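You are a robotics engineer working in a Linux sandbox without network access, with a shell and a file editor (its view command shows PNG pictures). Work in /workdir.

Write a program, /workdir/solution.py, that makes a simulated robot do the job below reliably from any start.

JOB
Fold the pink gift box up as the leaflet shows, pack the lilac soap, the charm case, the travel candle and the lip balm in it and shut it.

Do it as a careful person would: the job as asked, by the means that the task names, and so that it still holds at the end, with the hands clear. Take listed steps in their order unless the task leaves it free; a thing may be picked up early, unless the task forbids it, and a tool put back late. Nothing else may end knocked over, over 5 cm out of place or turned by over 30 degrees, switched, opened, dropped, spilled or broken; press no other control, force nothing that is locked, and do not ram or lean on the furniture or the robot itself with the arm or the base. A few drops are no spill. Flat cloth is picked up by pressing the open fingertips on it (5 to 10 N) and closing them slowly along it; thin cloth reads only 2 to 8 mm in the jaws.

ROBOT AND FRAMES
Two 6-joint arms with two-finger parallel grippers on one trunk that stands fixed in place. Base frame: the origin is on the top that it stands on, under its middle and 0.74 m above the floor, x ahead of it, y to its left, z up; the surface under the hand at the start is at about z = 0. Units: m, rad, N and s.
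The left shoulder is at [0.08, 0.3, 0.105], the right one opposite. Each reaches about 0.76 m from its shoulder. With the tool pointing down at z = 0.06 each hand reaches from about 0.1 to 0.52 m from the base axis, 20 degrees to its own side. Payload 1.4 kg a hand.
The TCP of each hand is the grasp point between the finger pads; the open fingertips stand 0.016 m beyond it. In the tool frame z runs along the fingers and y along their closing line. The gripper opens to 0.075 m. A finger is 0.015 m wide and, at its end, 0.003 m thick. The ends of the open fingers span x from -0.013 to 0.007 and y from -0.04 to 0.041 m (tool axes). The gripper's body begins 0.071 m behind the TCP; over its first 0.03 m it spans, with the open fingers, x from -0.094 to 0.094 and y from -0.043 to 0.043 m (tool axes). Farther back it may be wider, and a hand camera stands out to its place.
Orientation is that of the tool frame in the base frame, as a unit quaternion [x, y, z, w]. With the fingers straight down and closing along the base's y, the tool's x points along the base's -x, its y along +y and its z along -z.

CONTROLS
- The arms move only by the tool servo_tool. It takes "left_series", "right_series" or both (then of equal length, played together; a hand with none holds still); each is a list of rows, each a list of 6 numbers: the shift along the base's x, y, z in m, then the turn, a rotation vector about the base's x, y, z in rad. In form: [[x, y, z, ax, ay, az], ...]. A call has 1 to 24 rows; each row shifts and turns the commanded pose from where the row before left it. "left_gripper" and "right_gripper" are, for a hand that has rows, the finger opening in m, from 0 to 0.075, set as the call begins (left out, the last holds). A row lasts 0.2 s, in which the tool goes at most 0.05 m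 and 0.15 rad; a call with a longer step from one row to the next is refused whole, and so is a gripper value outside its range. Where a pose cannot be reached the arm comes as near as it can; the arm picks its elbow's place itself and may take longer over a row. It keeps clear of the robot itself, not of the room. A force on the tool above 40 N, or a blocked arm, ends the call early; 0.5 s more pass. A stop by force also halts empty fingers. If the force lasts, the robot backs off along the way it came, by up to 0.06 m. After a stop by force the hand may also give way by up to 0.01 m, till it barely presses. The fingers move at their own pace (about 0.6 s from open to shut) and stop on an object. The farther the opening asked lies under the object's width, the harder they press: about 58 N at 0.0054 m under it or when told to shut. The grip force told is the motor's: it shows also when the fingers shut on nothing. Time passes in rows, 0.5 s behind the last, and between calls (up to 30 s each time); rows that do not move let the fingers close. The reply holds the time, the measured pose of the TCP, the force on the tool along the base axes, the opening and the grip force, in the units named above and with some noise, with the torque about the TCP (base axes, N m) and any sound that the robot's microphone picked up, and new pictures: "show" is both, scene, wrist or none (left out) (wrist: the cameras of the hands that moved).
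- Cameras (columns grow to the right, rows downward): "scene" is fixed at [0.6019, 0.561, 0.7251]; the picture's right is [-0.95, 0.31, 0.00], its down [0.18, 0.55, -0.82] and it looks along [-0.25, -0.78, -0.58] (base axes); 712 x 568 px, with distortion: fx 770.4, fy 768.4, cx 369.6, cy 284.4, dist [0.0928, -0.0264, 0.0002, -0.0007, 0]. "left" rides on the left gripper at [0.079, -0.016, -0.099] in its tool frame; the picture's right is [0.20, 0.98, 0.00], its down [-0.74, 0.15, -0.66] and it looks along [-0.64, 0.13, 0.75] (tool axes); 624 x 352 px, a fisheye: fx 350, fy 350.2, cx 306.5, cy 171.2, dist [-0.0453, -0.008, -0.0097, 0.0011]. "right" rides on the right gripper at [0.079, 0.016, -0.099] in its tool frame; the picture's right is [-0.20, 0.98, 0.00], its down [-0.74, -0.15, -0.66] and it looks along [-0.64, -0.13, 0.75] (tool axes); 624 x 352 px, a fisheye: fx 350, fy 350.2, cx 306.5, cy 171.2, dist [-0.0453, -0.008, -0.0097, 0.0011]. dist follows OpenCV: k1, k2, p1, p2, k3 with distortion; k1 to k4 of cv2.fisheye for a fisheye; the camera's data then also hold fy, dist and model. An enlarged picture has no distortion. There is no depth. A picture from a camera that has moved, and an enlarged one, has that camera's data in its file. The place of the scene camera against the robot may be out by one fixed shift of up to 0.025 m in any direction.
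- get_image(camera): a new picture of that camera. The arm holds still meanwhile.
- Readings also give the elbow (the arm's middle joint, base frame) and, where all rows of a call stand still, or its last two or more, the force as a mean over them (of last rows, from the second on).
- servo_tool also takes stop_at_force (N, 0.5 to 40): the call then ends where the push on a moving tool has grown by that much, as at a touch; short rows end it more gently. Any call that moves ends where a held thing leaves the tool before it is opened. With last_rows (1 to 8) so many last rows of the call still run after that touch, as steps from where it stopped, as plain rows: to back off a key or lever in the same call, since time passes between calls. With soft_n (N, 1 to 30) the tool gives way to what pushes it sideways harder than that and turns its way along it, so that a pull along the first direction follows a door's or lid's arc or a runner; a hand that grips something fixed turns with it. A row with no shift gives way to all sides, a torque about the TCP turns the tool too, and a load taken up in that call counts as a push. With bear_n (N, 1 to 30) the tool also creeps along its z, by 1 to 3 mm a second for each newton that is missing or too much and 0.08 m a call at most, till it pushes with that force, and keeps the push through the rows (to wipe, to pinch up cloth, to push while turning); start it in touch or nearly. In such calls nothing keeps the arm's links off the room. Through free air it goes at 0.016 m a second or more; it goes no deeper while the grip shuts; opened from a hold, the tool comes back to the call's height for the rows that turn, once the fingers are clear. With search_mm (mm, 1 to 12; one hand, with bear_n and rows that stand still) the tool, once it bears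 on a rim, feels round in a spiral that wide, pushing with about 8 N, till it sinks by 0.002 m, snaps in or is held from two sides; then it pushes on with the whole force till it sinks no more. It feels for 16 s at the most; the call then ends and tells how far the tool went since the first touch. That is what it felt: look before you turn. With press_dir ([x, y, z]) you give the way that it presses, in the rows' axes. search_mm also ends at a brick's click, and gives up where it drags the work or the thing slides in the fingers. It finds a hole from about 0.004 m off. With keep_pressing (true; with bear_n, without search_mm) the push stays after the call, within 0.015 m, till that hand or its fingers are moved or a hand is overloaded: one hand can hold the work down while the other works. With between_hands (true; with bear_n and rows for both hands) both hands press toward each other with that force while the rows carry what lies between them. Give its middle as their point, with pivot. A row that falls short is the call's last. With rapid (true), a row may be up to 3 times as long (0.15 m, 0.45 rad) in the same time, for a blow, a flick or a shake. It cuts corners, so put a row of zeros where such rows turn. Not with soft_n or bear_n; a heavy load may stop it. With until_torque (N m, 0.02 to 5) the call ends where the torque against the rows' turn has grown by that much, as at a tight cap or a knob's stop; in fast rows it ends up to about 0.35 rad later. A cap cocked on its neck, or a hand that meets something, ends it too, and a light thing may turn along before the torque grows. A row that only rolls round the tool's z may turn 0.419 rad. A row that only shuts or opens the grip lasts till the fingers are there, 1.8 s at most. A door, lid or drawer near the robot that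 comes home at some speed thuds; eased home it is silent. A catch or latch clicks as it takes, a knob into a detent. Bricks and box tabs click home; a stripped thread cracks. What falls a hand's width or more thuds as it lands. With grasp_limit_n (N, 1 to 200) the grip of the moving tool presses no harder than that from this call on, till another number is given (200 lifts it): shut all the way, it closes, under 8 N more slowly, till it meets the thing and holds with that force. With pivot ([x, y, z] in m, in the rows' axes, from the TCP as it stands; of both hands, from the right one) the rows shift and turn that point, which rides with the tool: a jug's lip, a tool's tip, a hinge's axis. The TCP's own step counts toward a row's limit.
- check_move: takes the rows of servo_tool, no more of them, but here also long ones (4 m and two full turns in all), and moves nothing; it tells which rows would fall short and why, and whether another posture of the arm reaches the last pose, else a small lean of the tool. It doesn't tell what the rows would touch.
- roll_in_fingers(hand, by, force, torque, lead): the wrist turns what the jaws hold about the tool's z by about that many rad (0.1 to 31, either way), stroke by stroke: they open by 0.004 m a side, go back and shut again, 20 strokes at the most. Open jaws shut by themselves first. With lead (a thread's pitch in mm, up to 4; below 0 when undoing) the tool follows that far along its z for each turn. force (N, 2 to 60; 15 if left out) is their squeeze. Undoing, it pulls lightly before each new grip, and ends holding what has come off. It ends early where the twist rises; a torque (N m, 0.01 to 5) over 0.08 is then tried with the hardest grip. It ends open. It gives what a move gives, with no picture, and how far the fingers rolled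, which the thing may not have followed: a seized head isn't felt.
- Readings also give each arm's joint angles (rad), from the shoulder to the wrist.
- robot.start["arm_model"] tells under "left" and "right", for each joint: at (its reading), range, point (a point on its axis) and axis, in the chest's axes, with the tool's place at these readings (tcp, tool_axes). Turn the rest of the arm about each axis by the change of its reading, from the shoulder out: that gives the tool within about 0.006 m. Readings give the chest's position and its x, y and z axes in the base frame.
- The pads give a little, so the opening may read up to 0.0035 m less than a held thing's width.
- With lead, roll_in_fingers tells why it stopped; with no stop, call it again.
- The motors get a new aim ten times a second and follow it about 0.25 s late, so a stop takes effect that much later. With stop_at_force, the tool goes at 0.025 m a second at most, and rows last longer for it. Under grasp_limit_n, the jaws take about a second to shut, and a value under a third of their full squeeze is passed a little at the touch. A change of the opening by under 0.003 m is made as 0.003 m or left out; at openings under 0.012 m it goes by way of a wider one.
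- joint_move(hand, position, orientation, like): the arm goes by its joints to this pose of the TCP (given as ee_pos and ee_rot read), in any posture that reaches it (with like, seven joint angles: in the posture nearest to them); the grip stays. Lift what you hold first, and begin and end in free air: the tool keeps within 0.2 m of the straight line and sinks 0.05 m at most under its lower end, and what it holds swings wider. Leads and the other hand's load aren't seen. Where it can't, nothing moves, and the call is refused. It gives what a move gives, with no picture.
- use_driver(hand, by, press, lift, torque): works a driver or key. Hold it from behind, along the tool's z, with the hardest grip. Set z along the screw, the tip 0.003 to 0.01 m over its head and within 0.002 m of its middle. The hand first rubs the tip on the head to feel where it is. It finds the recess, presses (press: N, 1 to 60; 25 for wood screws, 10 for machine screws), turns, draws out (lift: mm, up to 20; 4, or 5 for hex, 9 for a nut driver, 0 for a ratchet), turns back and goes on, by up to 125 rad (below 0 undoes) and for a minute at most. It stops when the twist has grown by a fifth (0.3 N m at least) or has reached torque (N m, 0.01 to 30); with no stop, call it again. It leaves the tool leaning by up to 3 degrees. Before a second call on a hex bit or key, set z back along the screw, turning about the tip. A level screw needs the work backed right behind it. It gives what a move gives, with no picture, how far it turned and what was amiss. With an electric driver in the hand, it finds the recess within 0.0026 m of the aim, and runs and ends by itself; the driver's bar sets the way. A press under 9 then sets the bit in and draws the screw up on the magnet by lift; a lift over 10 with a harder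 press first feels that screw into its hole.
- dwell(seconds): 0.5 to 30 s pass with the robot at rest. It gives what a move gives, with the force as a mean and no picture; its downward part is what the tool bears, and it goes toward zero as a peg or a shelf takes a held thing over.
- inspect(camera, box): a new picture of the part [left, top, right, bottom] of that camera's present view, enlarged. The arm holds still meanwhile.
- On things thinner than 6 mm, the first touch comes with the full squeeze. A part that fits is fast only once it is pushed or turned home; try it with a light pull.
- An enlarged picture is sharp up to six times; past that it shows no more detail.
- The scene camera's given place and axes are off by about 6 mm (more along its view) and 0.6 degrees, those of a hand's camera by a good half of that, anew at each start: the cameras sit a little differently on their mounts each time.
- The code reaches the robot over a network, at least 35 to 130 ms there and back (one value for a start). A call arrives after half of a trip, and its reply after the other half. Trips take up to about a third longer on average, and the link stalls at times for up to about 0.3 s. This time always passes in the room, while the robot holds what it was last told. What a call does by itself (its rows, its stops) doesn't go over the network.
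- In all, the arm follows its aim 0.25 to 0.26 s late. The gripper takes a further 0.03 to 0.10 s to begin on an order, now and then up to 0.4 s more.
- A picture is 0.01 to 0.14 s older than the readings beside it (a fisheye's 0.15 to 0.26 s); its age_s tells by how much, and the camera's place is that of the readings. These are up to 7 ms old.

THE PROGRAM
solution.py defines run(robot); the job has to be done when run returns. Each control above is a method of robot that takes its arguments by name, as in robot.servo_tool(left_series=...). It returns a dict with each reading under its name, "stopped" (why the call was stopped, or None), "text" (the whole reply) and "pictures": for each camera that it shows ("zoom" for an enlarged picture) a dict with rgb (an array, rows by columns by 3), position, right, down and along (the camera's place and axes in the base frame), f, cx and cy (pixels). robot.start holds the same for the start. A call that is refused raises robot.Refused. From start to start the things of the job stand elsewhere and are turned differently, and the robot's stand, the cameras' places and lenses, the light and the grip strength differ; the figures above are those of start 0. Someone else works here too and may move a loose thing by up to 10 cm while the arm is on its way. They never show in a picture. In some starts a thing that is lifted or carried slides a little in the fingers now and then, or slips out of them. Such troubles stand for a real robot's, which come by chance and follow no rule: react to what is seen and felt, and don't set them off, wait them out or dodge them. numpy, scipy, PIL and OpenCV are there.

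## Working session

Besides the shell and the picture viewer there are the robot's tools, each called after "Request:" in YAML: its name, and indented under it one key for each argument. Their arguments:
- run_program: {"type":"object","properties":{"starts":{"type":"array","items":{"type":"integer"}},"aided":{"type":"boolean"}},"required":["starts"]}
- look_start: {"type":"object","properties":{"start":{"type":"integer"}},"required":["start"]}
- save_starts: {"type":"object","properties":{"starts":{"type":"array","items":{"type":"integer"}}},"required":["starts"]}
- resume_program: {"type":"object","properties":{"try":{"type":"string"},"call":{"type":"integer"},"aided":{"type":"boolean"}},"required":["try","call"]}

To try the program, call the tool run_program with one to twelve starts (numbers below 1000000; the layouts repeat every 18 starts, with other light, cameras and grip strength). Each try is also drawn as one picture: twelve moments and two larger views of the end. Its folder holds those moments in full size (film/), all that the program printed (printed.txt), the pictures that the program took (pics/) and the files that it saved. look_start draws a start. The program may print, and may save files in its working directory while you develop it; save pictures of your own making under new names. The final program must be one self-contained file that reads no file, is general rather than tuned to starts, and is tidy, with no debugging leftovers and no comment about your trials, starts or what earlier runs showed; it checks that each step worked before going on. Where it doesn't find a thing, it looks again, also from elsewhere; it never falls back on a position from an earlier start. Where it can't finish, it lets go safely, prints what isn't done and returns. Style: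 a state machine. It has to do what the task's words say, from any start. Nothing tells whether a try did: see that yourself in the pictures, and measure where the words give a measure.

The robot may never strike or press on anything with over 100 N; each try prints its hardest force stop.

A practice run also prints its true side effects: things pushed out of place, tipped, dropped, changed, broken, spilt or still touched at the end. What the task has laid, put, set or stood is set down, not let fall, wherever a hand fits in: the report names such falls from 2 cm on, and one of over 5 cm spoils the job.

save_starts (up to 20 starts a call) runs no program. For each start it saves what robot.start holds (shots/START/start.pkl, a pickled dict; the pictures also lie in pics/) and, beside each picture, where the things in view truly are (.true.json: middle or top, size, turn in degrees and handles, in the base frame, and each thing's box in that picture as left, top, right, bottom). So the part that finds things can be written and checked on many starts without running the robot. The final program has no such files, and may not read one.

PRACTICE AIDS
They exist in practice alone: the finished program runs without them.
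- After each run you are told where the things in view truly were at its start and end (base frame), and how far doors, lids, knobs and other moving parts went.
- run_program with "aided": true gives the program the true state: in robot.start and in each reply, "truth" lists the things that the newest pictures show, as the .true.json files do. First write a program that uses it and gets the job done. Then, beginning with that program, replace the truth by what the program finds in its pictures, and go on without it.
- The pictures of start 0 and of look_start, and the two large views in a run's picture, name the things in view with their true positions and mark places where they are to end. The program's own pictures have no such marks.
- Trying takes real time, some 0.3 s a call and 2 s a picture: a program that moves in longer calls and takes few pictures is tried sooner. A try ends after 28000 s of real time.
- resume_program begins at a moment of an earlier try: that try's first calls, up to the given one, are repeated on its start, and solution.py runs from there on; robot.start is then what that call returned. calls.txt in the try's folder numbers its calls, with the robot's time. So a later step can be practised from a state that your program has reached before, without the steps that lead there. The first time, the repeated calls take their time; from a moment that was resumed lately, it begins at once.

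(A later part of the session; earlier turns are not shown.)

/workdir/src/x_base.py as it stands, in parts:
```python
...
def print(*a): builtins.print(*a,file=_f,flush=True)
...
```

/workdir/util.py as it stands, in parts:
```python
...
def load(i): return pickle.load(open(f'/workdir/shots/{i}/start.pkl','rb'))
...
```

```bash
cd /workdir && cat src/h_job.py src/y_truth.py src/z_dev.py mkdev
```

```text
# ---------------------------------------------------------------- the job

class Job(Bench):

    def carry_gift(self, hand, source, target):
        self.arms.travel({hand: pose(0.05 * Z) @ source}, {hand: OPEN}, self.clearance())
        self.arms.move(hand, source, pace=0.02)
        self.arms.grip({hand: 0})
        self.arms.travel({hand: pose(0.015 * Z) @ target}, height=0.06)
        self.arms.move(hand, target, pace=0.01)
        self.arms.grip({hand: OPEN})
        self.rise(hand)

    def centre_blank(self):
        for _ in range(3):
            if abs(self.box.centre[1]) < 0.09:
                break
            hand = "left" if self.box.centre[1] > 0 else "right"
            self.drag({hand: apply(self.box.place, -0.03 * X)},
                      lying(max(self.box.centre[0], 0.28), 0, self.box.heading))
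            self.look(*HANDS)
        return "overhang"

    def overhang(self):
        goal = lying(self.edge - 0.022, 0, 0)
        for _ in range(6):
            miss = difference(self.box.place, goal)
            if abs(miss[0]) + 0.12 * abs(miss[5]) < 0.028 and abs(miss[1]) < 0.03:
                return "fold_sides"
            middle = apply(self.box.place, -0.04 * X)
            self.drag({hand: middle + 0.1 * s * turn(-miss[3:] / 2) @ Y for hand, s in HANDS.items()}, goal)
            self.look(*HANDS)
        raise Trouble("the blank does not come to the table's edge")

    def fold_sides(self):
        grips = {hand: edge_grip("side" + TAG[s], 0.033, -X, -0.088, 22) for hand, s in HANDS.items()}
        shape = self.box.folded({"side+": 25, "side-": 25})
        self.take(grips, shape, sink=0.007)
        self.clamp(grips, shape.raised(0.002))
        for hand, s in HANDS.items():
            side = "side" + TAG[s]
            shape = self.box.placed(lying(0.29, 0.055 * s, -14 * s))
            self.guide(shape.raised(0.004), shape.folded({side: 150}).raised(-0.002))
            self.note()
            self.guide(self.box.placed(lying(0.32, 0, 0)).folded({side: 70}))
            self.release(hand)
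            self.stand_by(hand)
        self.look(*HANDS)
        return "fold_ears"

    def fold_ear(self, hand, end):
        s = HANDS[hand]
        opening, lean, lead = 0.044, (8 if end > 0 else 25), (0.005 if end > 0 else 0.01)

        def tool(out, inward, tilt, height=0.02):
            point = vec(end * (0.0632 + lead + out / 1000), s * (0.0915 - inward / 1000), height)
            axes = about(X, -s * tilt) @ tool_axes(-Z, -X, lean)
            return self.box.place @ fingertip(point, axes, -s * opening / 2)

        def sweep(*spots):
            return {hand: [self.arms.solve(hand, tool(*spot)) for spot in spots]}

        self.arms.travel({hand: tool(34, -27, 18)}, {hand: opening}, self.clearance())
        self.arms.play(sweep((33, -4, 18), (22, 17, 18), (3, 27, 16), (-15, 26, 14), (-27, 18, 12)), pace=0.012)
        self.note()
        self.arms.play(sweep((-30, 17, 12)), {hand: 0.012}, rest=1)
        if end < 0:
            self.arms.grip({hand: 0.005})
        self.note()
        self.arms.play(sweep((-22, 18, 12), (-5, 22, 12, 0.06)), {hand: opening})

    def fold_ears(self):
        for hand, s in HANDS.items():
            self.press({OTHER[hand]: apply(self.box.place, vec(-0.145, -0.075 * s, 0))}, 10)
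            for end in (1, -1):
                self.fold_ear(hand, end)
            self.rise(OTHER[hand])
            self.look(*HANDS)
        return "raise_front"

    def raise_front(self):
        wall = edge_grip("side-", 0.033, -X, 0.005, 10)
        self.stand_by("left")
        self.take_from_above("right", wall)
        flat = self.box.placed(lying(0.28, 0.04, 90)).folded({"side-": 86})
        tipped = flat.placed(flat.place @ motion(vec(0, 0, 0, rad(-18), 0, 0), 0.11 * Y)).folded({"side-": 75})
        self.guide(flat.raised(0.004), tipped)
        self.note('zoom')
        grips = {"left": edge_grip("inner", 0.03, Y, 0.0, 20)}
        shape = flat.folded({"front": 25})
        self.take(grips, shape, run_in=0.05)
        self.note('left')
        self.guide(flat)
        self.clamp(grips, shape)
        self.note()
        self.release("right")
        self.press({"right": apply(self.box.place, -0.125 * X)}, 12)
        self.guide(self.box.folded({"front": 95}))
        self.note('zoom')
        self.guide(self.box.folded({"front": 45}))
        self.release("left")
        self.look("left")
        return "roll_front"

    def roll_front(self):
        hand, opening = "left", 0.05
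        axes = self.box.place[:3, :3] @ tool_axes(-Z, Y, 5)

        def tool(front, roll, gap=0.0):
            frame = self.box.folded({"front": front, "top": roll / 2, "inner": roll / 2}).frames["inner"]
            if roll:
                point = apply(frame, vec(0.142, 0.005, -CARD / 2))
            else:
                point = apply(frame, vec(0.157, 0.005, -CARD / 2)) - 0.015 * Z
            return fingertip(point, axes, np.sign(axes[:, 1] @ -self.box.place[:3, 0]) * (opening / 2 + gap + (0.003 if roll < 90 else 0))), frame[:3, 2]

        def push(front, roll):
            place, normal = tool(front, roll)
            return self.arms.solve(hand, place, (1.5 * normal if not roll else 5 * normal if roll < 90 else -6 * Z))

        start = self.box.angles["front"]
        if start < 30:
            raise Trouble("the front wall is not up")
        self.arms.travel({hand: tool(start, 0, 0.012)[0]}, {hand: opening}, self.clearance())
        self.arms.play({hand: [push(a, 0) for a in np.linspace(start, 90, 5)]}, pace=0.02)
        self.note('zoom')
        for rolls in ((15, 30, 45), (60, 75, 90), (105, 120)):
            self.arms.play({hand: [push(90, a) for a in rolls]}, pace=0.012)
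            self.note('zoom', tag=np.round(difference(tool(90, rolls[-1])[0], self.arms.tool(hand))[:3] * 1e3))
        for width, height, force in ((0.03, 0.04, 4), (0.016, 0.035, 2), (0.007, 0.035, 0)):
            self.arms.play({hand: [self.arms.solve(hand, pose(apply(self.box.place, vec(0.0633, 0.005, height)), axes), -force * Z)]}, {hand: width}, rest=2)
            self.note('zoom')
        self.arms.grip({hand: 0.04})
        self.note()
        self.rise(*HANDS)
        self.look(*HANDS)
        return "done"

    def note(self, *cameras):
        pass


np.set_printoptions(precision=4,suppress=True,linewidth=190)
NAMES={'front wall':'front','wall top':'top','inner wall':'inner','back wall':'back','lid':'lid','lid flap':'tuck'}
for _a,_t in (('right','+'),('left','-')): NAMES.update({_a+' side':'side'+_t,_a+' front ear':'front ear'+_t,_a+' back ear':'back ear'+_t,_a+' lid wing':'wing'+_t})
SHORT={n:(''.join(w[0] for w in n.split())+n[-1] if n[-1] in '+-' else n[:2]) for n in CREASES}
def truebox(things,old=None):
    T={t['name'].replace('pink gift box ',''):t for t in things}
    ang={**(old.angles if old else {}),**{NAMES[n]:x['now'] for n,x in T.items() if n in NAMES}}
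    m=Box(np.eye(4),ang); A=[];B=[]
    for n,x in T.items():
        if n in NAMES:
            c=PANELS[NAMES[n]].parent; ok=True
            while c!='base': ok&=c in [NAMES[k] for k in T if k in NAMES]; c=PANELS[c].parent
            if ok:
                p,ax=m.hinge(NAMES[n]); A+=[p+ax*.04,p-ax*.04]; B+=[x['pivot']+vec(*x['axis'])*.04,x['pivot']-vec(*x['axis'])*.04]
    if len(A)<4:
        t=T.get('pink gift box')
        return Box(lying(*t['centre'][:2],t['yaw']-90),ang) if t else old and old.folded(ang)
    A=np.array(A);B=np.array(B); R=Rotation.align_vectors(B-B.mean(0),A-A.mean(0))[0].as_matrix(); c=B.mean(0)-R@A.mean(0)
    if R[2,2]>0.99993 and c[2]<0.0028: return Box(lying(c[0],c[1],bearing(R[:,0])),ang)
    return Box(pose(c,R),ang)
def boxstr(b,th=2.5):
    if b is None: return 'none'
    R=b.place[:3,:3]; s='(%d,%d,%d) h%.0f'%(*np.round(b.centre*1e3),b.heading)
    if R[2,2]<0.9999: s+=' nose%+.0f roll%+.0f'%(deg(np.arcsin(R[2,0])),deg(np.arcsin(R[2,1])))
    return s+' '+' '.join('%s%s%.0f'%(SHORT[n],'' if n[-1] in '+-' and a>0 else '=',a) for n,a in b.angles.items() if abs(a)>th)
import builtins,pickle,base64,traceback,time
_f=open('out.txt','w')
def say(*a): builtins.print(*a,file=_f,flush=True)
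class Spy:
    def __init__(s,r): s.r=r; s.start=r.start; s.Refused=r.Refused; s.n=CALL0; s.log=[]; s.true=None; s.T={}; s.clock=0; s.see(r.start)
    def see(s,r):
        if r.get('truth'):
            s.true=truebox(r['truth'],s.true); s.T.update({t['name']:t for t in r['truth']})
        s.clock=r.get('clock',s.clock)
    def __getattr__(s,name):
        def call(**k):
            r=getattr(s.r,name)(**k); s.n+=1; s.see(r)
            s.log.append((s.n,name,k,{a:b for a,b in r.items() if a!='pictures'}))
            if name in('servo_tool','dwell'):
                for l in r['text'].split('\n'):
                    if not any(w in l[:22] for w in ('clock','ee_pos','ee_rot','wrist_force','moment','grip_width','grasp_force','joint angles','elbow:','chest','joints allow','mean force','stops so far','stopped in')): say('  >>',s.n,l)
            return r
        return call
def plain(b): return b and (b.place,b.angles)
class Dev(Job):
    def __init__(s,robot):
        super().__init__(robot); s.looks=[]; s.snaps=[]; s.scene=None
    def note(s,*cams,tag=''):
        r=s.arms.reply
        say('  ',s.robot.n,tag,boxstr(s.robot.true),'| w %.1f %.1f'%(r['left_grip_width']*1e3,r['right_grip_width']*1e3),'F',*[np.round(r[h+'_wrist_force']).astype(int).tolist() for h in HANDS])
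        for c in cams:
            if c=='zoom': s.zoom()
            else: s.robot.get_image(camera=c)
    def zoom(s,half=0.16,u=0.0):
        s.scene=s.scene or s.picture('scene'); P=apply((s.robot.true or s.box).place,vec(u,0,0.02)); c=s.scene.project(P); w=half*s.scene.lens['f']/norm(P-s.scene.eye)
        b=[int(x) for x in (max(0,c[0]-w),max(0,c[1]-w*.8),min(712,c[0]+w),min(568,c[1]+w*.8))]
        if b[2]-b[0]>30 and b[3]-b[1]>30: s.robot.inspect(camera='scene',box=b)
    def glance(s,hand):
        v=s.picture(hand); t=s.tracker
        s.looks.append(dict(n=s.robot.n,cam=hand,joints=v.joints,guess=plain(t.box),true=plain(s.robot.true),errors=t.errors.copy(),spread=t.spread.copy(),state=s.state))
        t.box=s.robot.true; t.forget(t.PLACE,six(0.0005,0.2)); t.forget(t.FOLDS,rad(np.ones(14)*0.5))
        q=t.fit(v,(40,30,20,12,8,5,3)); t.box=s.robot.true
        return q
    def survey(s):
        s.edge=0.425; s.tracker.box=s.robot.true
        for h in HANDS: s.glance(h)
        s.arms.play({h:[vec(-0.1*k,-0.35,1.55,1.45,-0.7*k,-1.57*k)] for h,k in HANDS.items()},pace=0.048,rest=1)
        for h in HANDS: s.glance(h)
        s.look(*HANDS)
        for n,h,spot in (('lilac soap','right',(0.24,-0.43)),('charm case','right',(0.33,-0.43)),('travel candle','left',(0.3,0.48))):
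            t=s.robot.T[n]; p=vec(*t['centre'][:2],0.024); a0=bearing(shoulder(h)-p); per=180 if 'soap' in n else 90
            a=a0+(t['yaw']+90-a0+per/2)%per-per/2
            s.carry_gift(h,pose(p,tool_axes(-Z,about(Z,a)@X)),pose(vec(*spot,0.025),tool_axes(-Z,shoulder(h)-vec(*spot,0))))
        s.look(*HANDS)
        return 'centre_blank'
def run(robot):
    spy=Spy(robot); j=Dev(spy); j.state='survey'
    if SNAP:
        d=pickle.loads(base64.b64decode(SNAP)); j.arms.aim=d.pop('aim'); j.tracker.errors=d.pop('errors'); j.tracker.spread=d.pop('spread'); j.tracker.box=Box(*d.pop('box')); t=d.pop('true'); spy.true=t and Box(*t); spy.T=d.pop('T'); j.__dict__.update(d)
        j.state=FIRST or j.state
    try:
        while j.state not in('done',LAST):
            say('==',j.state,'call',spy.n,'t %.0f'%spy.clock,boxstr(spy.true))
            j.snaps.append((spy.n,pickle.dumps({**{k:v for k,v in j.__dict__.items() if k not in('robot','tracker','arms','looks','snaps','scene')},'aim':dict(j.arms.aim),'errors':j.tracker.errors,'spread':j.tracker.spread,'box':plain(j.box),'true':plain(spy.true),'T':spy.T})))
            j.state=getattr(j,j.state)()
        j.snaps.append((spy.n,pickle.dumps({**{k:v for k,v in j.__dict__.items() if k not in('robot','tracker','arms','looks','snaps','scene')},'aim':dict(j.arms.aim),'errors':j.tracker.errors,'spread':j.tracker.spread,'box':plain(j.box),'true':plain(spy.true),'T':spy.T})))
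    except Exception: say(traceback.format_exc(-4)[-700:])
    say('== END',j.state,'call',spy.n,'t %.0f'%spy.clock,boxstr(spy.true))
    try: j.zoom()
    finally: pickle.dump(dict(log=spy.log,looks=j.looks,snaps=j.snaps),open('log.pkl','wb'))
#!/usr/bin/env python3
"""mkdev [last=STATE] [from=RUN:STATE[:k]] [first=STATE] [extra=file]"""
import sys,glob,pickle,base64,py_compile
o=dict(a.split('=') for a in sys.argv[1:]); snap='';n=0
if 'from' in o:
    r,st,*k=o['from'].split(':'); d=sorted(glob.glob(f'/workdir/runs/{r}*'))[-1]
    n,b=[(n,b) for n,b in pickle.load(open(d+'/log.pkl','rb'))['snaps'] if pickle.loads(b)['state']==st][int(k[0]) if k else 0]
    snap=base64.b64encode(b).decode(); print('resume',d.split('/')[-1],'call',n)
s=''.join(open(f).read() for f in sorted(glob.glob('/workdir/src/[a-h]_*.py'))+['/workdir/src/y_truth.py'])
s+=f"CALL0={n}; FIRST={o.get('first')!r}; LAST={o.get('last')!r}; SNAP={snap!r}; OPT={o!r}\n"+open('/workdir/src/z_dev.py').read()
if 'extra' in o: s+=open(o['extra']).read()
open('/workdir/solution.py','w').write(s); py_compile.compile('/workdir/solution.py',doraise=True)
```

```bash
cd /workdir && cat src/c_view.py src/d_track.py; cat dry.py; cat dev.py; cat show.py lg.py out; cat guard.py
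```

```text
# ---------------------------------------------------------------- pictures

TABLE_TINT = vec(0.93, 1.0, 0.86)


class View:
    """A picture with its camera, and the colour classes that the searches use."""

    def __init__(self, name, picture, joints=None, balance=None):
        self.name, self.lens, self.joints = name, picture, joints
        self.given = pose(picture["position"],
                          np.array([picture["right"], picture["down"], picture["along"]]).T)
        self.camera = self.given
        rgb = cv2.GaussianBlur(np.asarray(picture["rgb"], np.float32), (0, 0), 0.8) + 2
        self.height, self.width = rgb.shape[:2]
        ratio = rgb / rgb[..., 1:2]
        green = ((ratio[..., 0] < 0.99) & (ratio[..., 0] > 0.8) & (ratio[..., 2] < 0.97)
                 & (rgb[..., 1] > 70))
        self.balance = np.ones(3) if balance is None else balance
        if green.mean() > 0.05:
            self.balance = TABLE_TINT / np.median(ratio[green], 0)
        self.rgb = rgb * self.balance.astype(np.float32)
        r, g, b = np.moveaxis(self.rgb, 2, 0)
        self.light = (r + g + b) / 3
        self.red, self.blue = np.log(r / g), np.log(b / g)
        self.pink = self.red - np.abs(self.blue - 0.02)
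        self.blush = r - g - np.abs(b - 1.02 * g)

    @property
    def eye(self):
        return self.camera[:3, 3]

    def project(self, points):
        x, y, z = np.moveaxis((points - self.eye) @ self.camera[:3, :3], -1, 0)
        model, k = self.lens.get("model"), self.lens.get("dist")
        if model == "fisheye":
            r = np.hypot(x, y) + 1e-9
            t = np.minimum(np.arctan2(r, z), 1.35)
            scale = t * np.polyval([k[3], k[2], k[1], k[0], 1], t * t) / r
            x, y = x * scale, y * scale
        else:
            x, y = x / np.maximum(z, 1e-3), y / np.maximum(z, 1e-3)
            if model:
                r2 = np.minimum(x * x + y * y, 1.0)
                scale = np.polyval([k[4], k[1], k[0], 1], r2)
                x, y = (x * scale + 2 * k[2] * x * y + k[3] * (r2 + 2 * x * x),
                        y * scale + 2 * k[3] * x * y + k[2] * (r2 + 2 * y * y))
        return np.stack([self.lens["f"] * x + self.lens["cx"],
                         self.lens.get("fy", self.lens["f"]) * y + self.lens["cy"]], -1)

    def inside(self, pixels, border=2):
        return np.all((pixels > border) & (pixels < vec(self.width, self.height) - 1 - border), -1)

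    @staticmethod
    def read(image, pixels):
        return cv2.remap(image, pixels.astype(np.float32), None, cv2.INTER_LINEAR)

    def match_rim(self, box, reach):
        """Pairs the box's cut edges with the ends of pink found within `reach` pixels of them.

        Gives the rim indices, the side of the card that faces the camera, the edges' normals
        and the pixels found, and then the indices of all rim points that ought to show.
        """
        points, outward, normal = box.rim()
        sight = self.eye - points
        facing = np.sum(sight * normal, 1) / norm(sight, axis=1)
        face = np.sign(facing)[:, None] * CARD / 2
        near = points + face * normal
        pixels = self.project(near)
        along = self.project(near + 0.001 * np.cross(outward, normal)) - pixels
        out = along[:, ::-1] * (1, -1) / (norm(along, axis=1)[:, None] + 1e-9)
        spread = np.sum((self.project(near + 0.001 * outward) - pixels) * out, 1)
        out *= np.sign(spread)[:, None]
        cut = np.sum((self.project(points - face * normal) - pixels) * out, 1)
        due = np.flatnonzero(self.inside(pixels, 5) & (np.abs(facing) > 0.12)
                             & ~box.hides(self.eye, near))
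        if not len(due):
            return due, face[due], out[due], pixels[due], due
        pixels, out, cut = pixels[due, None], out[due, None], cut[due, None, None]
        steps = np.arange(-reach, reach + 0.1, 0.5 if reach < 12 else 1.0)
        line = pixels + out * steps[None, :, None]
        before, beyond = line - 2.5 * out, line + (3 + np.maximum(cut, 0)) * out
        fall = self.read(self.blush, line - out) - self.read(self.blush, line + out)
        ground = self.read(self.pink, beyond)
        good = ((self.read(self.pink, before) > 0.17)
                & (fall > 0.22 * self.read(self.blush, before))
                & (fall >= np.roll(fall, 1, 1)) & (fall > np.roll(fall, -1, 1))
                & ((ground < -0.07) | ((ground > 0.17) & (cut[..., 0] > 1)))
                & (self.read(self.light, beyond) > 0.5 * self.read(self.light, before))
                & self.inside(before) & self.inside(beyond))
        good[:, [0, -1]] = False
        rows = np.flatnonzero(good.any(1))
        best = np.argmin(np.where(good, np.abs(steps), np.inf), 1)[rows]
        low, mid, high = (fall[rows, best + k] for k in (-1, 0, 1))
        shift = (steps[1] - steps[0]) * 0.5 * (low - high) / (low - 2 * mid + high)
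        out = out[rows, 0]
        return due[rows], face[due[rows]], out, line[rows, best] + shift[:, None] * out, due

    def rim_error(self, box, match):
        """How many pixels each paired edge is off, and how that changes as the edge moves."""
        index, face, out, found, _ = match
        points, _, normal = box.rim()[:, index]
        points = points + face * normal
        pixels = self.project(points)
        slope = np.stack([np.sum((self.project(points + 1e-4 * axis) - pixels) * out, 1)
                          for axis in (X, Y, Z)], 1) / 1e-4
        return np.sum((pixels - found) * out, 1), np.hstack([slope, np.cross(points, slope)])


# ---------------------------------------------------------------- tracking

def six(shift, angle):
    return np.r_[[shift] * 3, [rad(angle)] * 3]


class Tracker:
    """A Kalman filter over the box's state and the errors of the arms and cameras.

    Each arm has offsets of its joints, of its foot and of its camera's mount. Each picture has
    a small error of its own as well.
    """

    SLOTS = {"left": slice(0, 18), "right": slice(18, 36), "scene": slice(36, 42)}
    PICTURE, PLACE, FOLDS = slice(42, 48), slice(48, 54), slice(54, 68)

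    def __init__(self):
        arm = np.r_[rad(vec(0.7, 1, 2, 2, 2, 3)), six(0.002, 0.3), six(0.002, 0.25)]
        self.errors = np.zeros(48)
        self.spread = np.diag(np.r_[arm, arm, six(0.012, 0.5), np.ones(26)] ** 2)
        self.box = None

    def foot(self, hand):
        return motion(self.errors[self.SLOTS[hand]][6:12], shoulder(hand))

    def tool(self, hand, joints):
        """Where the tool truly is at these joint readings."""
        return self.foot(hand) @ forward(hand, joints + self.errors[self.SLOTS[hand]][:6])[0]

    def joints(self, hand, tool):
        """The joint readings at which the tool truly has this pose."""
        return inverse(hand, invert(self.foot(hand)) @ tool) - self.errors[self.SLOTS[hand]][:6]

    def correct(self, view):
        """Sets the view's true camera pose; gives the camera's twist for each error."""
        slot, columns = self.SLOTS[view.name], np.zeros((6, 48))
        errors = self.errors[slot]
        if view.name == "scene":
            view.camera = motion(errors, view.given[:3, 3]) @ view.given
            columns[:, slot] = twists(np.eye(3), view.eye)
        else:
            hand, tool = view.name, self.tool(view.name, view.joints)
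            mount = invert(forward(hand, view.joints)[0]) @ view.given
            view.camera = tool @ motion(errors[12:], HAND_CAMERA) @ mount
            columns[:, slot] = np.hstack([forward(hand, view.joints + errors[:6])[1],
                                          twists(np.eye(3), shoulder(hand)),
                                          twists(tool[:3, :3], view.eye)])
        columns[:, self.PICTURE] = twists(np.eye(3), view.eye)
        view.camera = motion(self.errors[self.PICTURE], view.eye) @ view.camera
        return columns

    def forget(self, slot, deviations):
        self.spread[slot, :] = self.spread[:, slot] = 0
        self.spread[slot, slot] = np.diag(np.square(deviations))

    def expect(self, box, shift=0.008, loose=(), lifted=False):
        """Starts anew from where the box ought to be; the `loose` creases are in doubt."""
        self.box = box
        rise, tilt = (0.01, 0.1) if lifted else (0.0004, 0.004)
        self.forget(self.PLACE, vec(shift, shift, rise, tilt, tilt, 8 * shift))
        self.forget(self.FOLDS, rad([20 if name in loose else 2 if abs(box.angles[name]) > 5
                                     else 0.5 for name in CREASES]))

    def shift_state(self, box, errors, change):
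        self.errors = errors + change[:48]
        self.box = Box(motion(change[self.PLACE], box.centre) @ box.place,
                       zip(CREASES, list(box.angles.values()) + deg(change[self.FOLDS])))

    def fit(self, view, reaches=(24, 16, 10, 6, 4, 3)):
        """Fits the box's edges to a picture; gives the share of them that was found."""
        self.forget(self.PICTURE, six(0.0012, 0.25))
        box, errors, change = self.box, self.errors, np.zeros(68)
        prior = weight = invert(self.spread)
        for reach in reaches:
            columns = self.correct(view)
            match = view.match_rim(self.box, reach)
            if len(match[0]) < 25:
                self.box, self.errors = box, errors
                self.correct(view)
                return 0.0
            miss, slope = view.rim_error(self.box, match)
            points, axes = np.moveaxis([self.box.hinge(name) for name in CREASES], 1, 0)
            creases = np.hstack([np.cross(points, axes), axes]).T
            rows = np.hstack([-slope @ columns, slope @ twists(np.eye(3), self.box.centre),
                              slope @ creases * RIM_HANGS[match[0]]])
            miss = miss - rows @ change
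            for _ in range(5):
                trust = 1 / (1 + ((miss + rows @ change) * 4 / reach) ** 2) / (reach / 3) ** 2
                weight = prior + rows.T @ (rows * trust[:, None])
                change = np.linalg.solve(weight, -rows.T @ (trust * miss))
            self.shift_state(box, errors, change)
        self.correct(view)
        self.errors[self.PICTURE] = 0
        self.spread = invert(weight)
        return len(match[0]) / len(match[4])


# kinematic dry run of solution.py (dev build): python3 dry.py [start]
import sys,os,numpy as np; sys.path.insert(0,'/workdir'); from util import load,truth
os.chdir('/workdir/tmp'); G={}; exec(compile(open('/workdir/solution.py').read(),'/workdir/solution.py','exec'),G); globals().update({k:v for k,v in G.items() if k[0]!='_'})
exec(open('/workdir/guard.py').read())
OWN={('motor','mast'):.062,('body','mast'):.045,('cam','mast'):.045,('wrist','mast'):.066,('motor','upper'):.094,('motor','foot'):.11,('body','upper'):.09,('body','foot'):.105,('cam','upper'):.065,('cam','foot'):.068}
st=int(sys.argv[1]) if len(sys.argv)>1 else 15
class Fake:
    Refused=KeyError
    def __init__(s):
        s.start=load(st); s.start['truth']=list(truth(st).values()); s.t=0; s.w={h:.075 for h in HANDS}; s.low=9
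        s.T={h:pose(s.start[h+'_ee_pos'],Rotation.from_quat(s.start[h+'_ee_rot']).as_matrix()) for h in HANDS}
        if SNAP: s.T={h:forward(h,q)[0] for h,q in pickle.loads(base64.b64decode(SNAP))['aim'].items()}; s.start.pop('truth')
    def rep(s):
        r=dict(stopped=None,text='clock',clock=s.t)
        for h in HANDS: r.update({h+'_ee_pos':s.T[h][:3,3],h+'_ee_rot':Rotation.from_matrix(s.T[h][:3,:3]).as_quat(),h+'_grip_width':max(s.w[h],.0021),h+'_wrist_force':[0,0,0]})
        return r
    def dwell(s,seconds): s.t+=seconds; return s.rep()
    def get_image(s,camera): return dict(pictures=s.start['pictures'])
    def inspect(s,**k): return {}
    def servo_tool(s,**k):
        n=max(len(k.get(h+'_series',())) for h in HANDS); W={}
        for i in range(n):
            for h in HANDS:
                s.w[h]=k.get(h+'_gripper',s.w[h])
                if h+'_series' not in k: continue
                row=np.array(k[h+'_series'][i]); assert norm(row[:3])<=.05 and norm(row[3:])<=.15,row
                s.T[h]=motion(row,s.T[h][:3,3])@s.T[h]; q=inverse(h,s.T[h])
                if slack(q)<0.02: W['tight',h]=q.round(2)
                for kk,d in own(h,q).items():
                    if d<OWN[kk]: W[h,kk]=round(min(float(d),W.get((h,kk),9)),3)
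            R=dict(motor=.04,body=.025,cam=.025,wrist=.05,fore=.04)
            for kk,d in dists(*[inverse(h,s.T[h]) for h in HANDS]).items():
                d=float(d-R[kk[0]]-R[kk[1]])
                if d<0.025: W[kk]=round(min(d,W.get(kk,9)),3)
        if W: G['say']('   warn',[f.name for f in traceback.extract_stack()[3:-3]],W)
        s.t+=.6+.2*n; return s.rep()
G['Dev'].glance=lambda s,h:1.0; G['Dev'].note=lambda s,*a,**k:None
G['run'](Fake()); print(open('out.txt').read())
import glob,json,pickle,sys,copy,os
sys.path.insert(0,'/workdir')
for f in sorted(glob.glob('/workdir/src/[a-h]_*.py')): exec(compile(open(f).read(),f,'exec'))
from util import loadpic
exec(open('/workdir/src/y_truth.py').read())
def draw(view,box,match=None,s=2,col=(255,255,0),im=None):
    if im is None: im=cv2.resize(np.ascontiguousarray(np.asarray(view.lens['rgb'])[:,:,::-1]),None,fx=s,fy=s,interpolation=cv2.INTER_CUBIC)
    for n,F in (box.frames.items() if box else ()):
        o=PANELS[n].outline; P=apply(F,np.concatenate([np.linspace(a,b,int(norm(a-b)/0.004)+2) for a,b in zip(o,np.roll(o,-1,0))]))
        P=P+F[:3,2]*CARD/2*np.sign((view.eye-F[:3,3])@F[:3,2])
        for p in view.project(P)[~box.hides(view.eye,P)]: cv2.circle(im,(int((p[0]+.5)*s),int((p[1]+.5)*s)),1,col,-1)
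    if match is not None:
        for p in match[3]: cv2.circle(im,(int((p[0]+.5)*s),int((p[1]+.5)*s)),1,(0,0,255),-1)
    return im
def sheet(ims,cols,W=None,f='/workdir/tmp/a.png'):
    W=W or ims[0].shape[1]; ims=[cv2.resize(a,(W,a.shape[0]*W//a.shape[1]),interpolation=cv2.INTER_AREA) for a in ims]; H=max(len(a) for a in ims)
    ims=[np.pad(a,((0,H-len(a)+2),(0,2),(0,0))) for a in ims]
    while len(ims)%cols: ims.append(ims[0]*0)
    cv2.imwrite(f,np.vstack([np.hstack(ims[k:k+cols]) for k in range(0,len(ims),cols)]))
import sys,glob,cv2,numpy as np
# show.py run [cols] [width] [sel...]
r=sorted(glob.glob('/workdir/runs/*'))[-1] if sys.argv[1]=='.' else sorted(glob.glob(f'/workdir/runs/{sys.argv[1]}*'))[-1]
cols=int(sys.argv[2]); W=int(sys.argv[3])
f=[x for x in sorted(glob.glob(r+'/pics/*.png'),key=lambda s:int(s.split('/')[-1].split('_')[0])) if '/000_' not in x]
if len(sys.argv)>5: f=[x for x in f if sys.argv[5] in x]
if len(sys.argv)>4:
    s=eval('np.s_['+sys.argv[4]+']'); f=[f[i] for i in s] if isinstance(s,tuple) else f[s]
z=[]
H=max(int(W*cv2.imread(x).shape[0]/cv2.imread(x).shape[1]) for x in f)
for x in f:
    a=cv2.imread(x); a=cv2.resize(a,(W,int(W*a.shape[0]/a.shape[1])),interpolation=cv2.INTER_AREA); a=(255*(a/255.)**0.8).astype(np.uint8)
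    o=np.zeros((H,W,3),np.uint8); o[:len(a)]=a; cv2.putText(o,x.split('/')[-1][:-4],(4,16),0,0.55,(0,255,255),1); o[:,-1]=255; o[-1]=255; z.append(o)
while len(z)%cols: z.append(z[0]*0)
cv2.imwrite('/workdir/tmp/a.png',np.vstack([np.hstack(z[k:k+cols]) for k in range(0,len(z),cols)])); print(r,len(f))
# lg.py RUN a b [hand]: print log lines
exec(open('/workdir/dev.py').read())
d=sorted(glob.glob('/workdir/runs/'+sys.argv[1].strip('.')+'*'))[-1]; L=pickle.load(open(d+'/log.pkl','rb')); b=None
for n,name,k,r in L['log']:
    if r.get('truth'): b=truebox(r['truth'],b)
    if int(sys.argv[2])<=n<=int(sys.argv[3]) and name=='servo_tool':
        for h in HANDS:
            if h+'_series' in k: print(n,h[0],len(k[h+'_series']),(np.array(r[h+'_ee_pos'])*1e3).round().astype(int),'F',np.round(r[h+'_wrist_force']).astype(int),'w%.1f'%(r[h+'_grip_width']*1e3),end=' ')
        print(boxstr(b) if len(sys.argv)>4 else '')
#!/bin/bash
cat $(ls -d /workdir/runs/*|tail -1)/out.txt | cut -c1-${1:-150}
def parts(h,q):
    T,_=forward(h,q); s=HANDS[h]; R1=turn(q[0]*Z); p2=shoulder(h)+R1@vec(.02,0,0); p3=p2+R1@turn(q[1]*Y)@vec(0,0,.264); R3=R1@turn((q[1]+q[2]-np.pi/2)*Y); p4=p3+R3@vec(.245,0,.06); p5=apply(T,vec(-.044,0,-.1663))
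    L=lambda a,b,n=6: np.linspace(a,b,n)
    return dict(motor=apply(T,L(vec(-.044,0,-.08),vec(-.044,0,-.18))),body=apply(T,np.array([(x,y,-.065) for x in (-.085,-.045,-.005) for y in(-.025,.025)])),cam=apply(T,L(vec(-.02,0,-.12),vec(.085,-.016*s,-.105))),
      wrist=L(p4,p5,3),fore=L(p3+R3@vec(0.04,0,.06),p4),upper=L(p2,p3,12),foot=L(shoulder(h)*(1,1,.3),shoulder(h),4))
MAST=np.r_[np.linspace(vec(0,0,0),vec(0,0,.5),30),[vec(.035*np.cos(a),.035*np.sin(a),z) for a in range(7) for z in (0.02,.06,.1)]]
def dmin(a,b): return norm(a[:,None]-b[None],axis=2).min()
def dists(ql,qr):
    A,B=parts('left',ql),parts('right',qr); K=['motor','body','cam','wrist','fore']
    o={}
    for a in K:
        for b in K: k=tuple(sorted((a,b))); o[k]=min(o.get(k,9),dmin(A[a],B[b]))
    return o
def own(h,q):
    A=parts(h,q); return {**{(a,'mast'):dmin(A[a],MAST) for a in('motor','body','cam','wrist')},**{(a,b):dmin(A[a],A[b]) for a in('motor','body','cam') for b in('upper','foot')}}
```

```bash
cd /workdir && ls; ls runs; ls tmp | head -50; cat util.py; ./out w | tail -40
```

```text
__pycache__
dev.py
dry.py
exp
guard.py
kin0.py
lg.py
mk
mkdev
old
out
pics
runs
shots
show.py
solution.py
src
start0
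tmp
util.py
002_start12
003_start5
004_start15
005_start15
006_start15
007_start15
008_start15
009_start15
010_start15
011_start15
012_start15
013_start15
014_start15
015_start15
016_start15
017_start15
018_start15
019_start15
020_start15
021_start15
022_start21
022_start33
022_start34
023_start15
024_start15
024_start21
025_start15
026_start15
027_start15
D.pkl
a.png
b.png
l1.png
l2.png
l3.png
log.pkl
m0.png
m1.png
m2.png
obs.pkl
out.txt
t.py
t2.py
t3.py
t4.py
t5.py
t6.py
t7.py
t8.py
t9.py
top.png
import json,pickle,numpy as np,cv2
def load(i): return pickle.load(open(f'/workdir/shots/{i}/start.pkl','rb'))
def truth(i):
    T={}
    for c in ['left','right','scene']:
        for t in json.load(open(f'/workdir/shots/{i}/pics/000_{c}.true.json'))['things']: T[t['name']]=t
    return T
def loadpic(path):
    p=json.load(open(path+'.json')); p['rgb']=cv2.imread(path+'.png')[:,:,::-1].copy()
    for k in ('position','right','down','along'): p[k]=np.array(p[k])
    return p
def proj(p,P):
    P=np.asarray(P,float); d=P-p['position']
    x=d@p['right']; y=d@p['down']; z=d@p['along']
    m=p.get('model')
    if m=='fisheye':
        r=np.hypot(x,y)+1e-12; th=np.arctan2(r,z); k=p['dist']; t2=th*th
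        td=th*(1+t2*(k[0]+t2*(k[1]+t2*(k[2]+t2*k[3])))); td=np.where(th>1.3,9,td); x=x/r*td; y=y/r*td
    else:
        z=np.maximum(z,1e-3); x=x/z;y=y/z
        if m=='radial':
            k1,k2,p1,p2,k3=p['dist']; r2=np.minimum(x*x+y*y,1.2); s=1+r2*(k1+r2*(k2+r2*k3))
            x,y=x*s+2*p1*x*y+p2*(r2+2*x*x),y*s+p1*(r2+2*y*y)+2*p2*x*y
    return np.stack([p['f']*x+p['cx'],p.get('fy',p['f'])*y+p['cy']],-1)
def boxframe(T):
    c=np.array(T['pink gift box']['centre'][:2]); a=np.array(T['pink gift box inner wall']['centre'][:2])-np.array(T['pink gift box back wall']['centre'][:2])
    return c,np.arctan2(a[1],a[0])
def topview(p,x0,x1,y0,y1,res,z=0,c=(0,0),yaw=0):
    xs=np.arange(x1,x0,-res); ys=np.arange(y1,y0,-res)
    X,Y=np.meshgrid(xs,ys,indexing='ij')
    P=np.stack([c[0]+X*np.cos(yaw)-Y*np.sin(yaw),c[1]+X*np.sin(yaw)+Y*np.cos(yaw),X*0+z],-1)
    uv=proj(p,P).astype(np.float32)
    return cv2.remap(np.ascontiguousarray(p['rgb'][:,:,::-1]),uv[...,0],uv[...,1],cv2.INTER_LINEAR)cut: invalid byte/character position ‘w’
Try 'cut --help' for more information.
```

View /workdir/tmp/a.png

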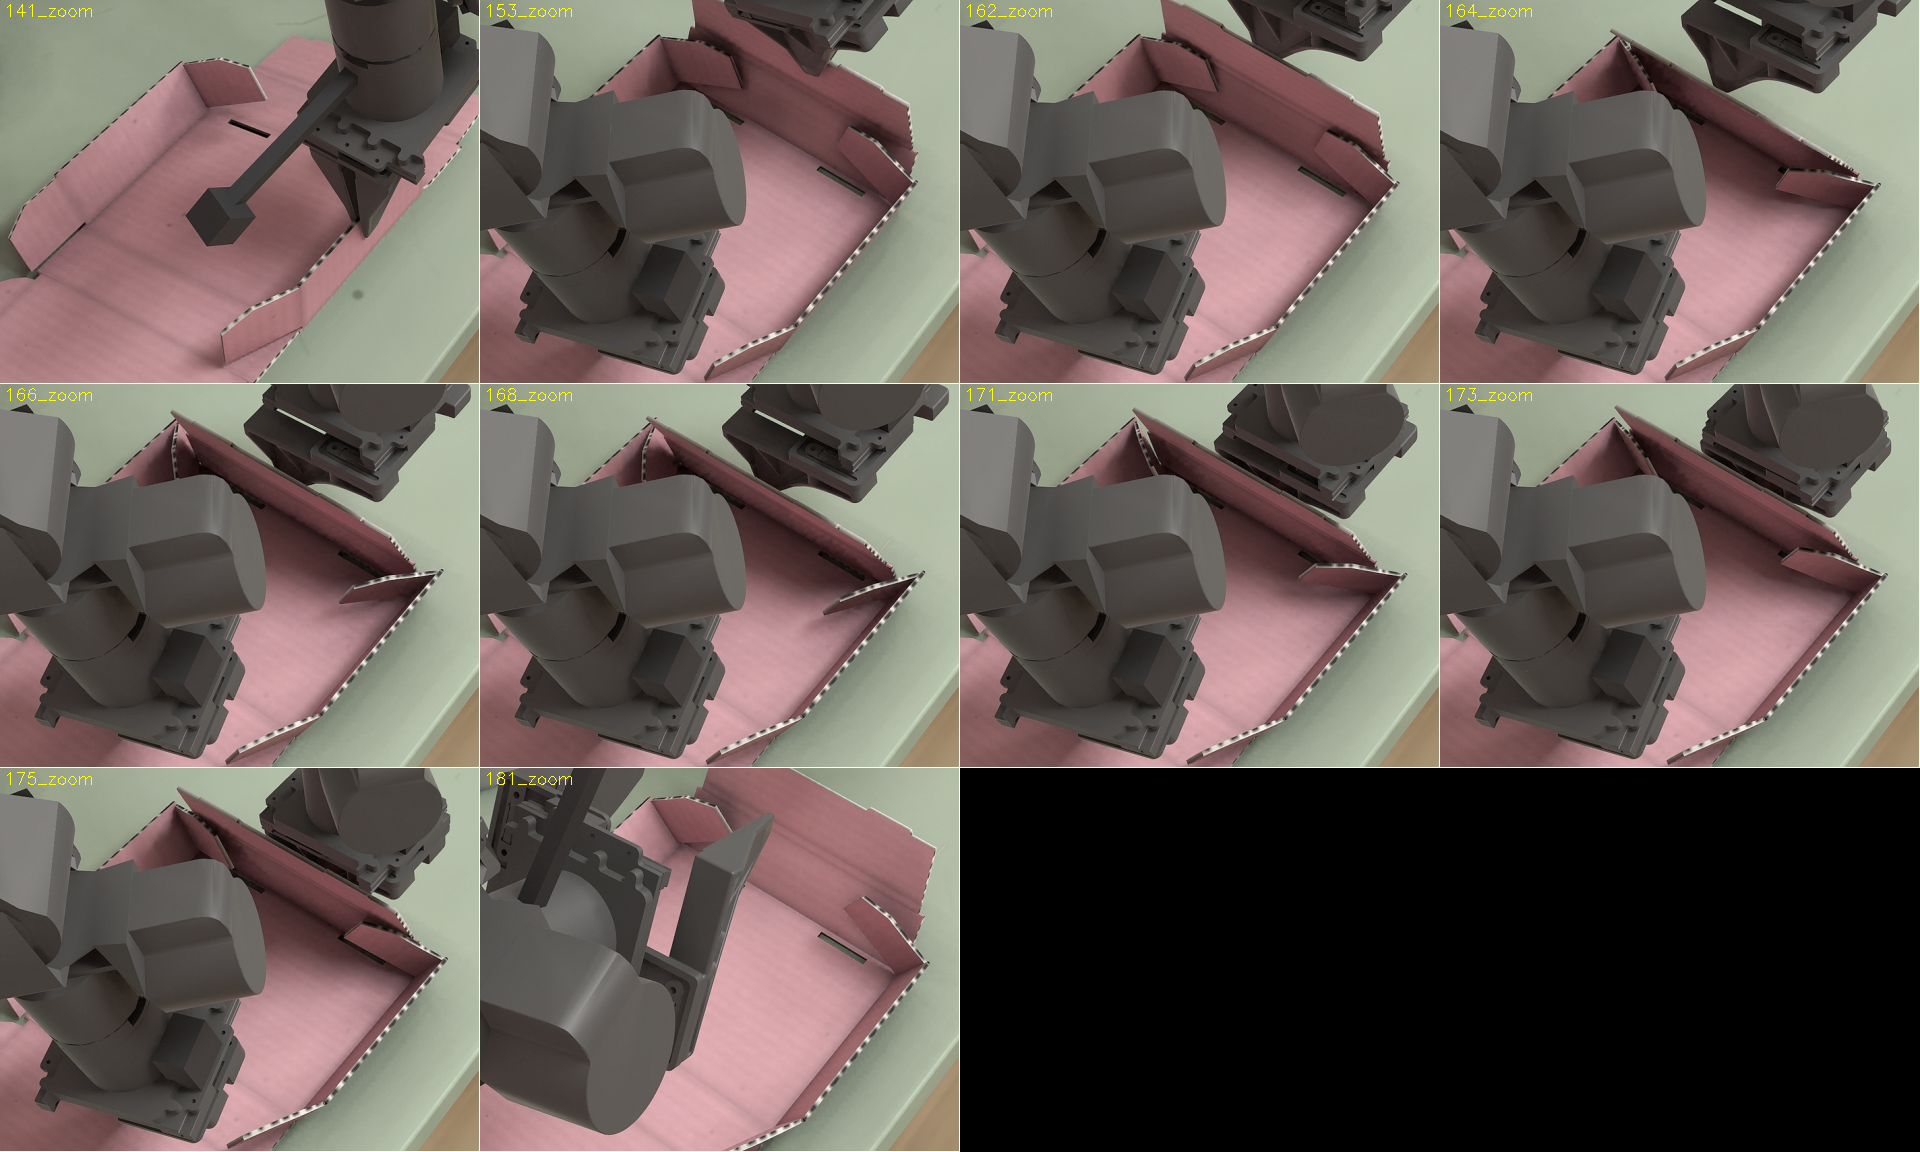

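```bash
cd /workdir && python3 - <<'E'
import pickle
L=pickle.load(open('runs/027_start15/log.pkl','rb'))
r=L['log'][-3][3]
for t in r['truth']:
    if any(k in t['name'] for k in ('lid','inner')) or t['name']=='pink gift box': print(t)
E
python3 lg.py 026 73 103 b; cat runs/027_start15/out.txt | cut -c1-170 | head -24; python3 -c "import mujoco" 
```

```text
{'name': 'pink gift box', 'centre': [0.283, -0.043, 0.002], 'size': [0.183, 0.133, 0.003], 'yaw': -179.0, 'tilt': 0, 'foot_top_z': [0.0, 0.003]}
{'name': 'pink gift box inner wall', 'centre': [0.282, 0.06, 0.062], 'handles': [[0.282, 0.066, 0.074]], 'moves': 'turns', 'axis': [1.0, 0.01, 0.0], 'pivot': [0.282, 0.05, 0.044], 'now': 1.4, 'shut_open': [90.0, 0.0]}
74 r 17 [ 166 -111   46] F [1 1 2] w0.0 (298,-15,2) h9 s+71 s-70
75 r 4 [ 164 -116   22] F [ 1  1 11] w0.0 (298,-15,2) h9 s+71 s-70
76 l 14 [380 140  38] F [2 0 1] w44.1 (298,-15,2) h9 s+71 s-70
77 l 11 [333  80  34] F [ 2 -1  0] w44.1 (298,-15,2) h9 s+72 fe+128 s-70
78 l 2 [330  81  34] F [ 2 -1  2] w12.0 (297,-15,2) h9 s+73 fe+158 s-70
79 l 3 [345  83  72] F [-2  1 -1] w44.1 (298,-15,2) h9 s+66 fe+84 s-70
80 l 9 [153  98  32] F [0 0 0] w44.1 (297,-15,2) h9 s+66 fe+81 s-70
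81 l 11 [208  74  28] F [-2  1  0] w44.1 (308,-28,2) h4 s+88 fe+81 be+11 s-70
82 l 2 [218  71  29] F [-3  1  0] w12.0 (309,-29,2) h3 s+77 fe+81 be+6 s-70
83 l 1 [219  72  29] F [-1  1  0] w6.0 (309,-30,2) h3 s+75 fe+81 s-70
84 l 3 [201  64  66] F [ 1  1 -1] w43.8 (309,-30,2) h3 s+75 fe+81 s-70
85 r 3 [ 163 -118   67] F [ 1  0 -1] w0.0 (309,-30,2) h3 s+72 fe+81 s-70
86 l 20 [310  81 244] F [-3 -1 -2] w75.0 86 r 20 [309 -80 243] F [-2  1 -1] w75.0 (309,-30,2) h3 s+72 fe+81 s-70
89 l 17 [159  34  45] F [0 0 1] w0.0 (309,-30,2) h3 s+72 fe+81 s-70
90 l 5 [157  35  24] F [ 0  0 12] w0.0 (309,-30,2) h3 s+72 fe+81 s-70
91 r 15 [ 424 -166   39] F [-1  0  1] w43.8 (309,-30,2) h3 s+72 fe+81 s-70
92 r 11 [ 367 -123   34] F [2 1 0] w43.8 (309,-30,2) h3 s+72 fe+81 s-72 fe-127
93 r 2 [ 364 -122   34] F [ 2  2 -1] w12.0 (309,-30,2) h3 s+72 fe+81 s-73 fe-157
94 r 3 [ 377 -119   75] F [-2 -1  0] w44.1 (309,-30,2) h3 s+72 fe+81 s-67 fe-82
95 r 9 [ 197 -177   39] F [0 1 2] w44.1 (309,-30,2) h3 s+72 fe+81 s-67 fe-80
96 r 12 [ 237 -134   26] F [-2  0  0] w44.1 (310,-29,2) h4 s+72 fe+81 s-79 fe-80 be-112
97 r 2 [ 246 -132   29] F [-3  0  0] w12.3 (311,-27,2) h4 s+72 fe+81 s-66 fe-80 be-141
98 r 1 [ 248 -129   30] F [-2  0 -2] w5.1 (311,-27,2) h4 s+72 fe+81 s-74 fe-80 be-168
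99 r 3 [ 231 -130   70] F [ 0 -1 -2] w44.1 (311,-27,2) h4 s+72 fe+81 s-71 fe-80 be-92
100 l 4 [157  38  70] F [ 1  0 -1] w0.0 (311,-27,2) h4 s+72 fe+81 s-71 fe-80 be-91
101 l 17 [308  82 243] F [-1  0  0] w74.7 101 r 17 [311 -80 242] F [-2  0  0] w75.0 (311,-27,2) h4 s+72 fe+80 s-71 fe-80 be-91
== fold_ears call 74 t 120 (298,-15,2) h9 s+71 s-70
   78  (296,-17,2) h10 s+74 fe+126 s-70 | w 44.1 0.0 F [3, -1, 0] [1, -1, 12]
   79  (296,-17,2) h10 s+72 fe+155 s-70 | w 12.0 0.0 F [3, -1, 0] [1, 0, 13]
   82  (304,-25,2) h6 s+82 fe+79 be+8 s-70 | w 44.1 0.0 F [-2, 2, 4] [1, 1, 8]
   84  (306,-28,2) h5 s+73 fe+79 s-70 | w 5.7 0.0 F [-2, 1, -1] [1, 0, 11]
   93  (306,-28,2) h5 s+72 fe+79 s-72 fe-128 | w 0.0 43.8 F [0, 2, 12] [3, 0, 0]
   94  (306,-28,2) h5 s+72 fe+79 s-70 fe-160 | w 0.0 12.0 F [0, 1, 12] [3, 1, 1]
   97  (317,-6,2) h14 s+72 fe+79 s-79 fe-82 be-49 | w 0.0 44.1 F [1, 0, 10] [-3, -2, -1]
   99  (318,-4,2) h15 s+72 fe+79 s-72 fe-82 be-25 | w 0.0 6.0 F [1, 0, 11] [0, 0, 0]
== raise_front call 104 t 177 (319,-3,2) h15 s+71 fe+79 s-72 fe-82 be-25
   109  (276,33,27) h90 nose-1 roll-13 s+71 fe+79 s-79 fe-82 be-25 | w 75.0 2.1 F [-2, 1, -1] [1, 2, 0]
   113  (276,33,27) h90 nose-1 roll-13 s+71 fe+79 s-79 fe-82 be-25 | w 44.1 2.1 F [2, 2, 0] [1, 1, 0]
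   116  (275,32,4) h91 nose-0 roll+1 fr=14 to=7 in=5 s+71 fe+79 s-86 fe-82 be-25 | w 2.1 2.1 F [1, 0, 1] [-2, -3, 2]
   121  (275,30,2) h90 fr=68 to=16 in=13 s+71 fe+81 s-72 fe-82 be-25 | w 2.1 0.0 F [-4, 3, 2] [1, 1, 14]
== roll_front call 127 t 217 (276,31,2) h90 fr=32 to=4 s+70 fe+79 s-72 fe-82 be-25
   129  (276,31,2) h90 fr=82 to=9 in=6 s+70 fe+86 s-72 fe-87 be-25 | w 49.8 0.0 F [0, 3, 0] [0, 1, 13]
   131 [-3. -3.  2.] (276,31,2) h90 fr=98 to=15 in=9 s+70 fe+117 s-72 fe-120 be-25 | w 49.8 0.0 F [-2, 3, 2] [0, 0, 12]
   133 [-4. 16.  3.] (276,31,2) h90 fr=105 to=8 s+70 fe+142 s-72 fe-144 be-25 | w 49.5 0.0 F [-1, 5, 2] [0, -1, 12]
   135 [-4. 13. 14.] (276,31,2) h90 fr=108 to=7 s+64 fe+149 s-72 fe-151 be-25 | w 49.5 0.0 F [2, 3, 14] [-1, 0, 12]
   137  (276,31,2) h90 fr=103 to=7 in=4 s+62 fe+127 s-72 fe-127 be-25 | w 29.4 0.0 F [0, 3, 4] [-1, 0, 14]
   139  (276,31,2) h90 fr=100 to=8 in=5 s+61 fe+115 s-72 fe-116 be-25 | w 16.2 0.0 F [1, 2, 5] [0, -1, 12]
   141  (276,31,2) h90 fr=99 to=9 in=5 s+61 fe+108 s-72 fe-108 be-25 | w 6.3 0.0 F [0, 1, 1] [0, 0, 12]
   143  (276,30,2) h90 fr=105 to=7 in=4 s+58 fe+127 s-72 fe-128 be-25 | w 39.9 0.0 F [2, 4, 3] [-1, 0, 13]
== END done call 147 t 238 (283,-43,2) h91 fr=57 to=4 s+58 fe+81 s-59 fe-83 be-25
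```

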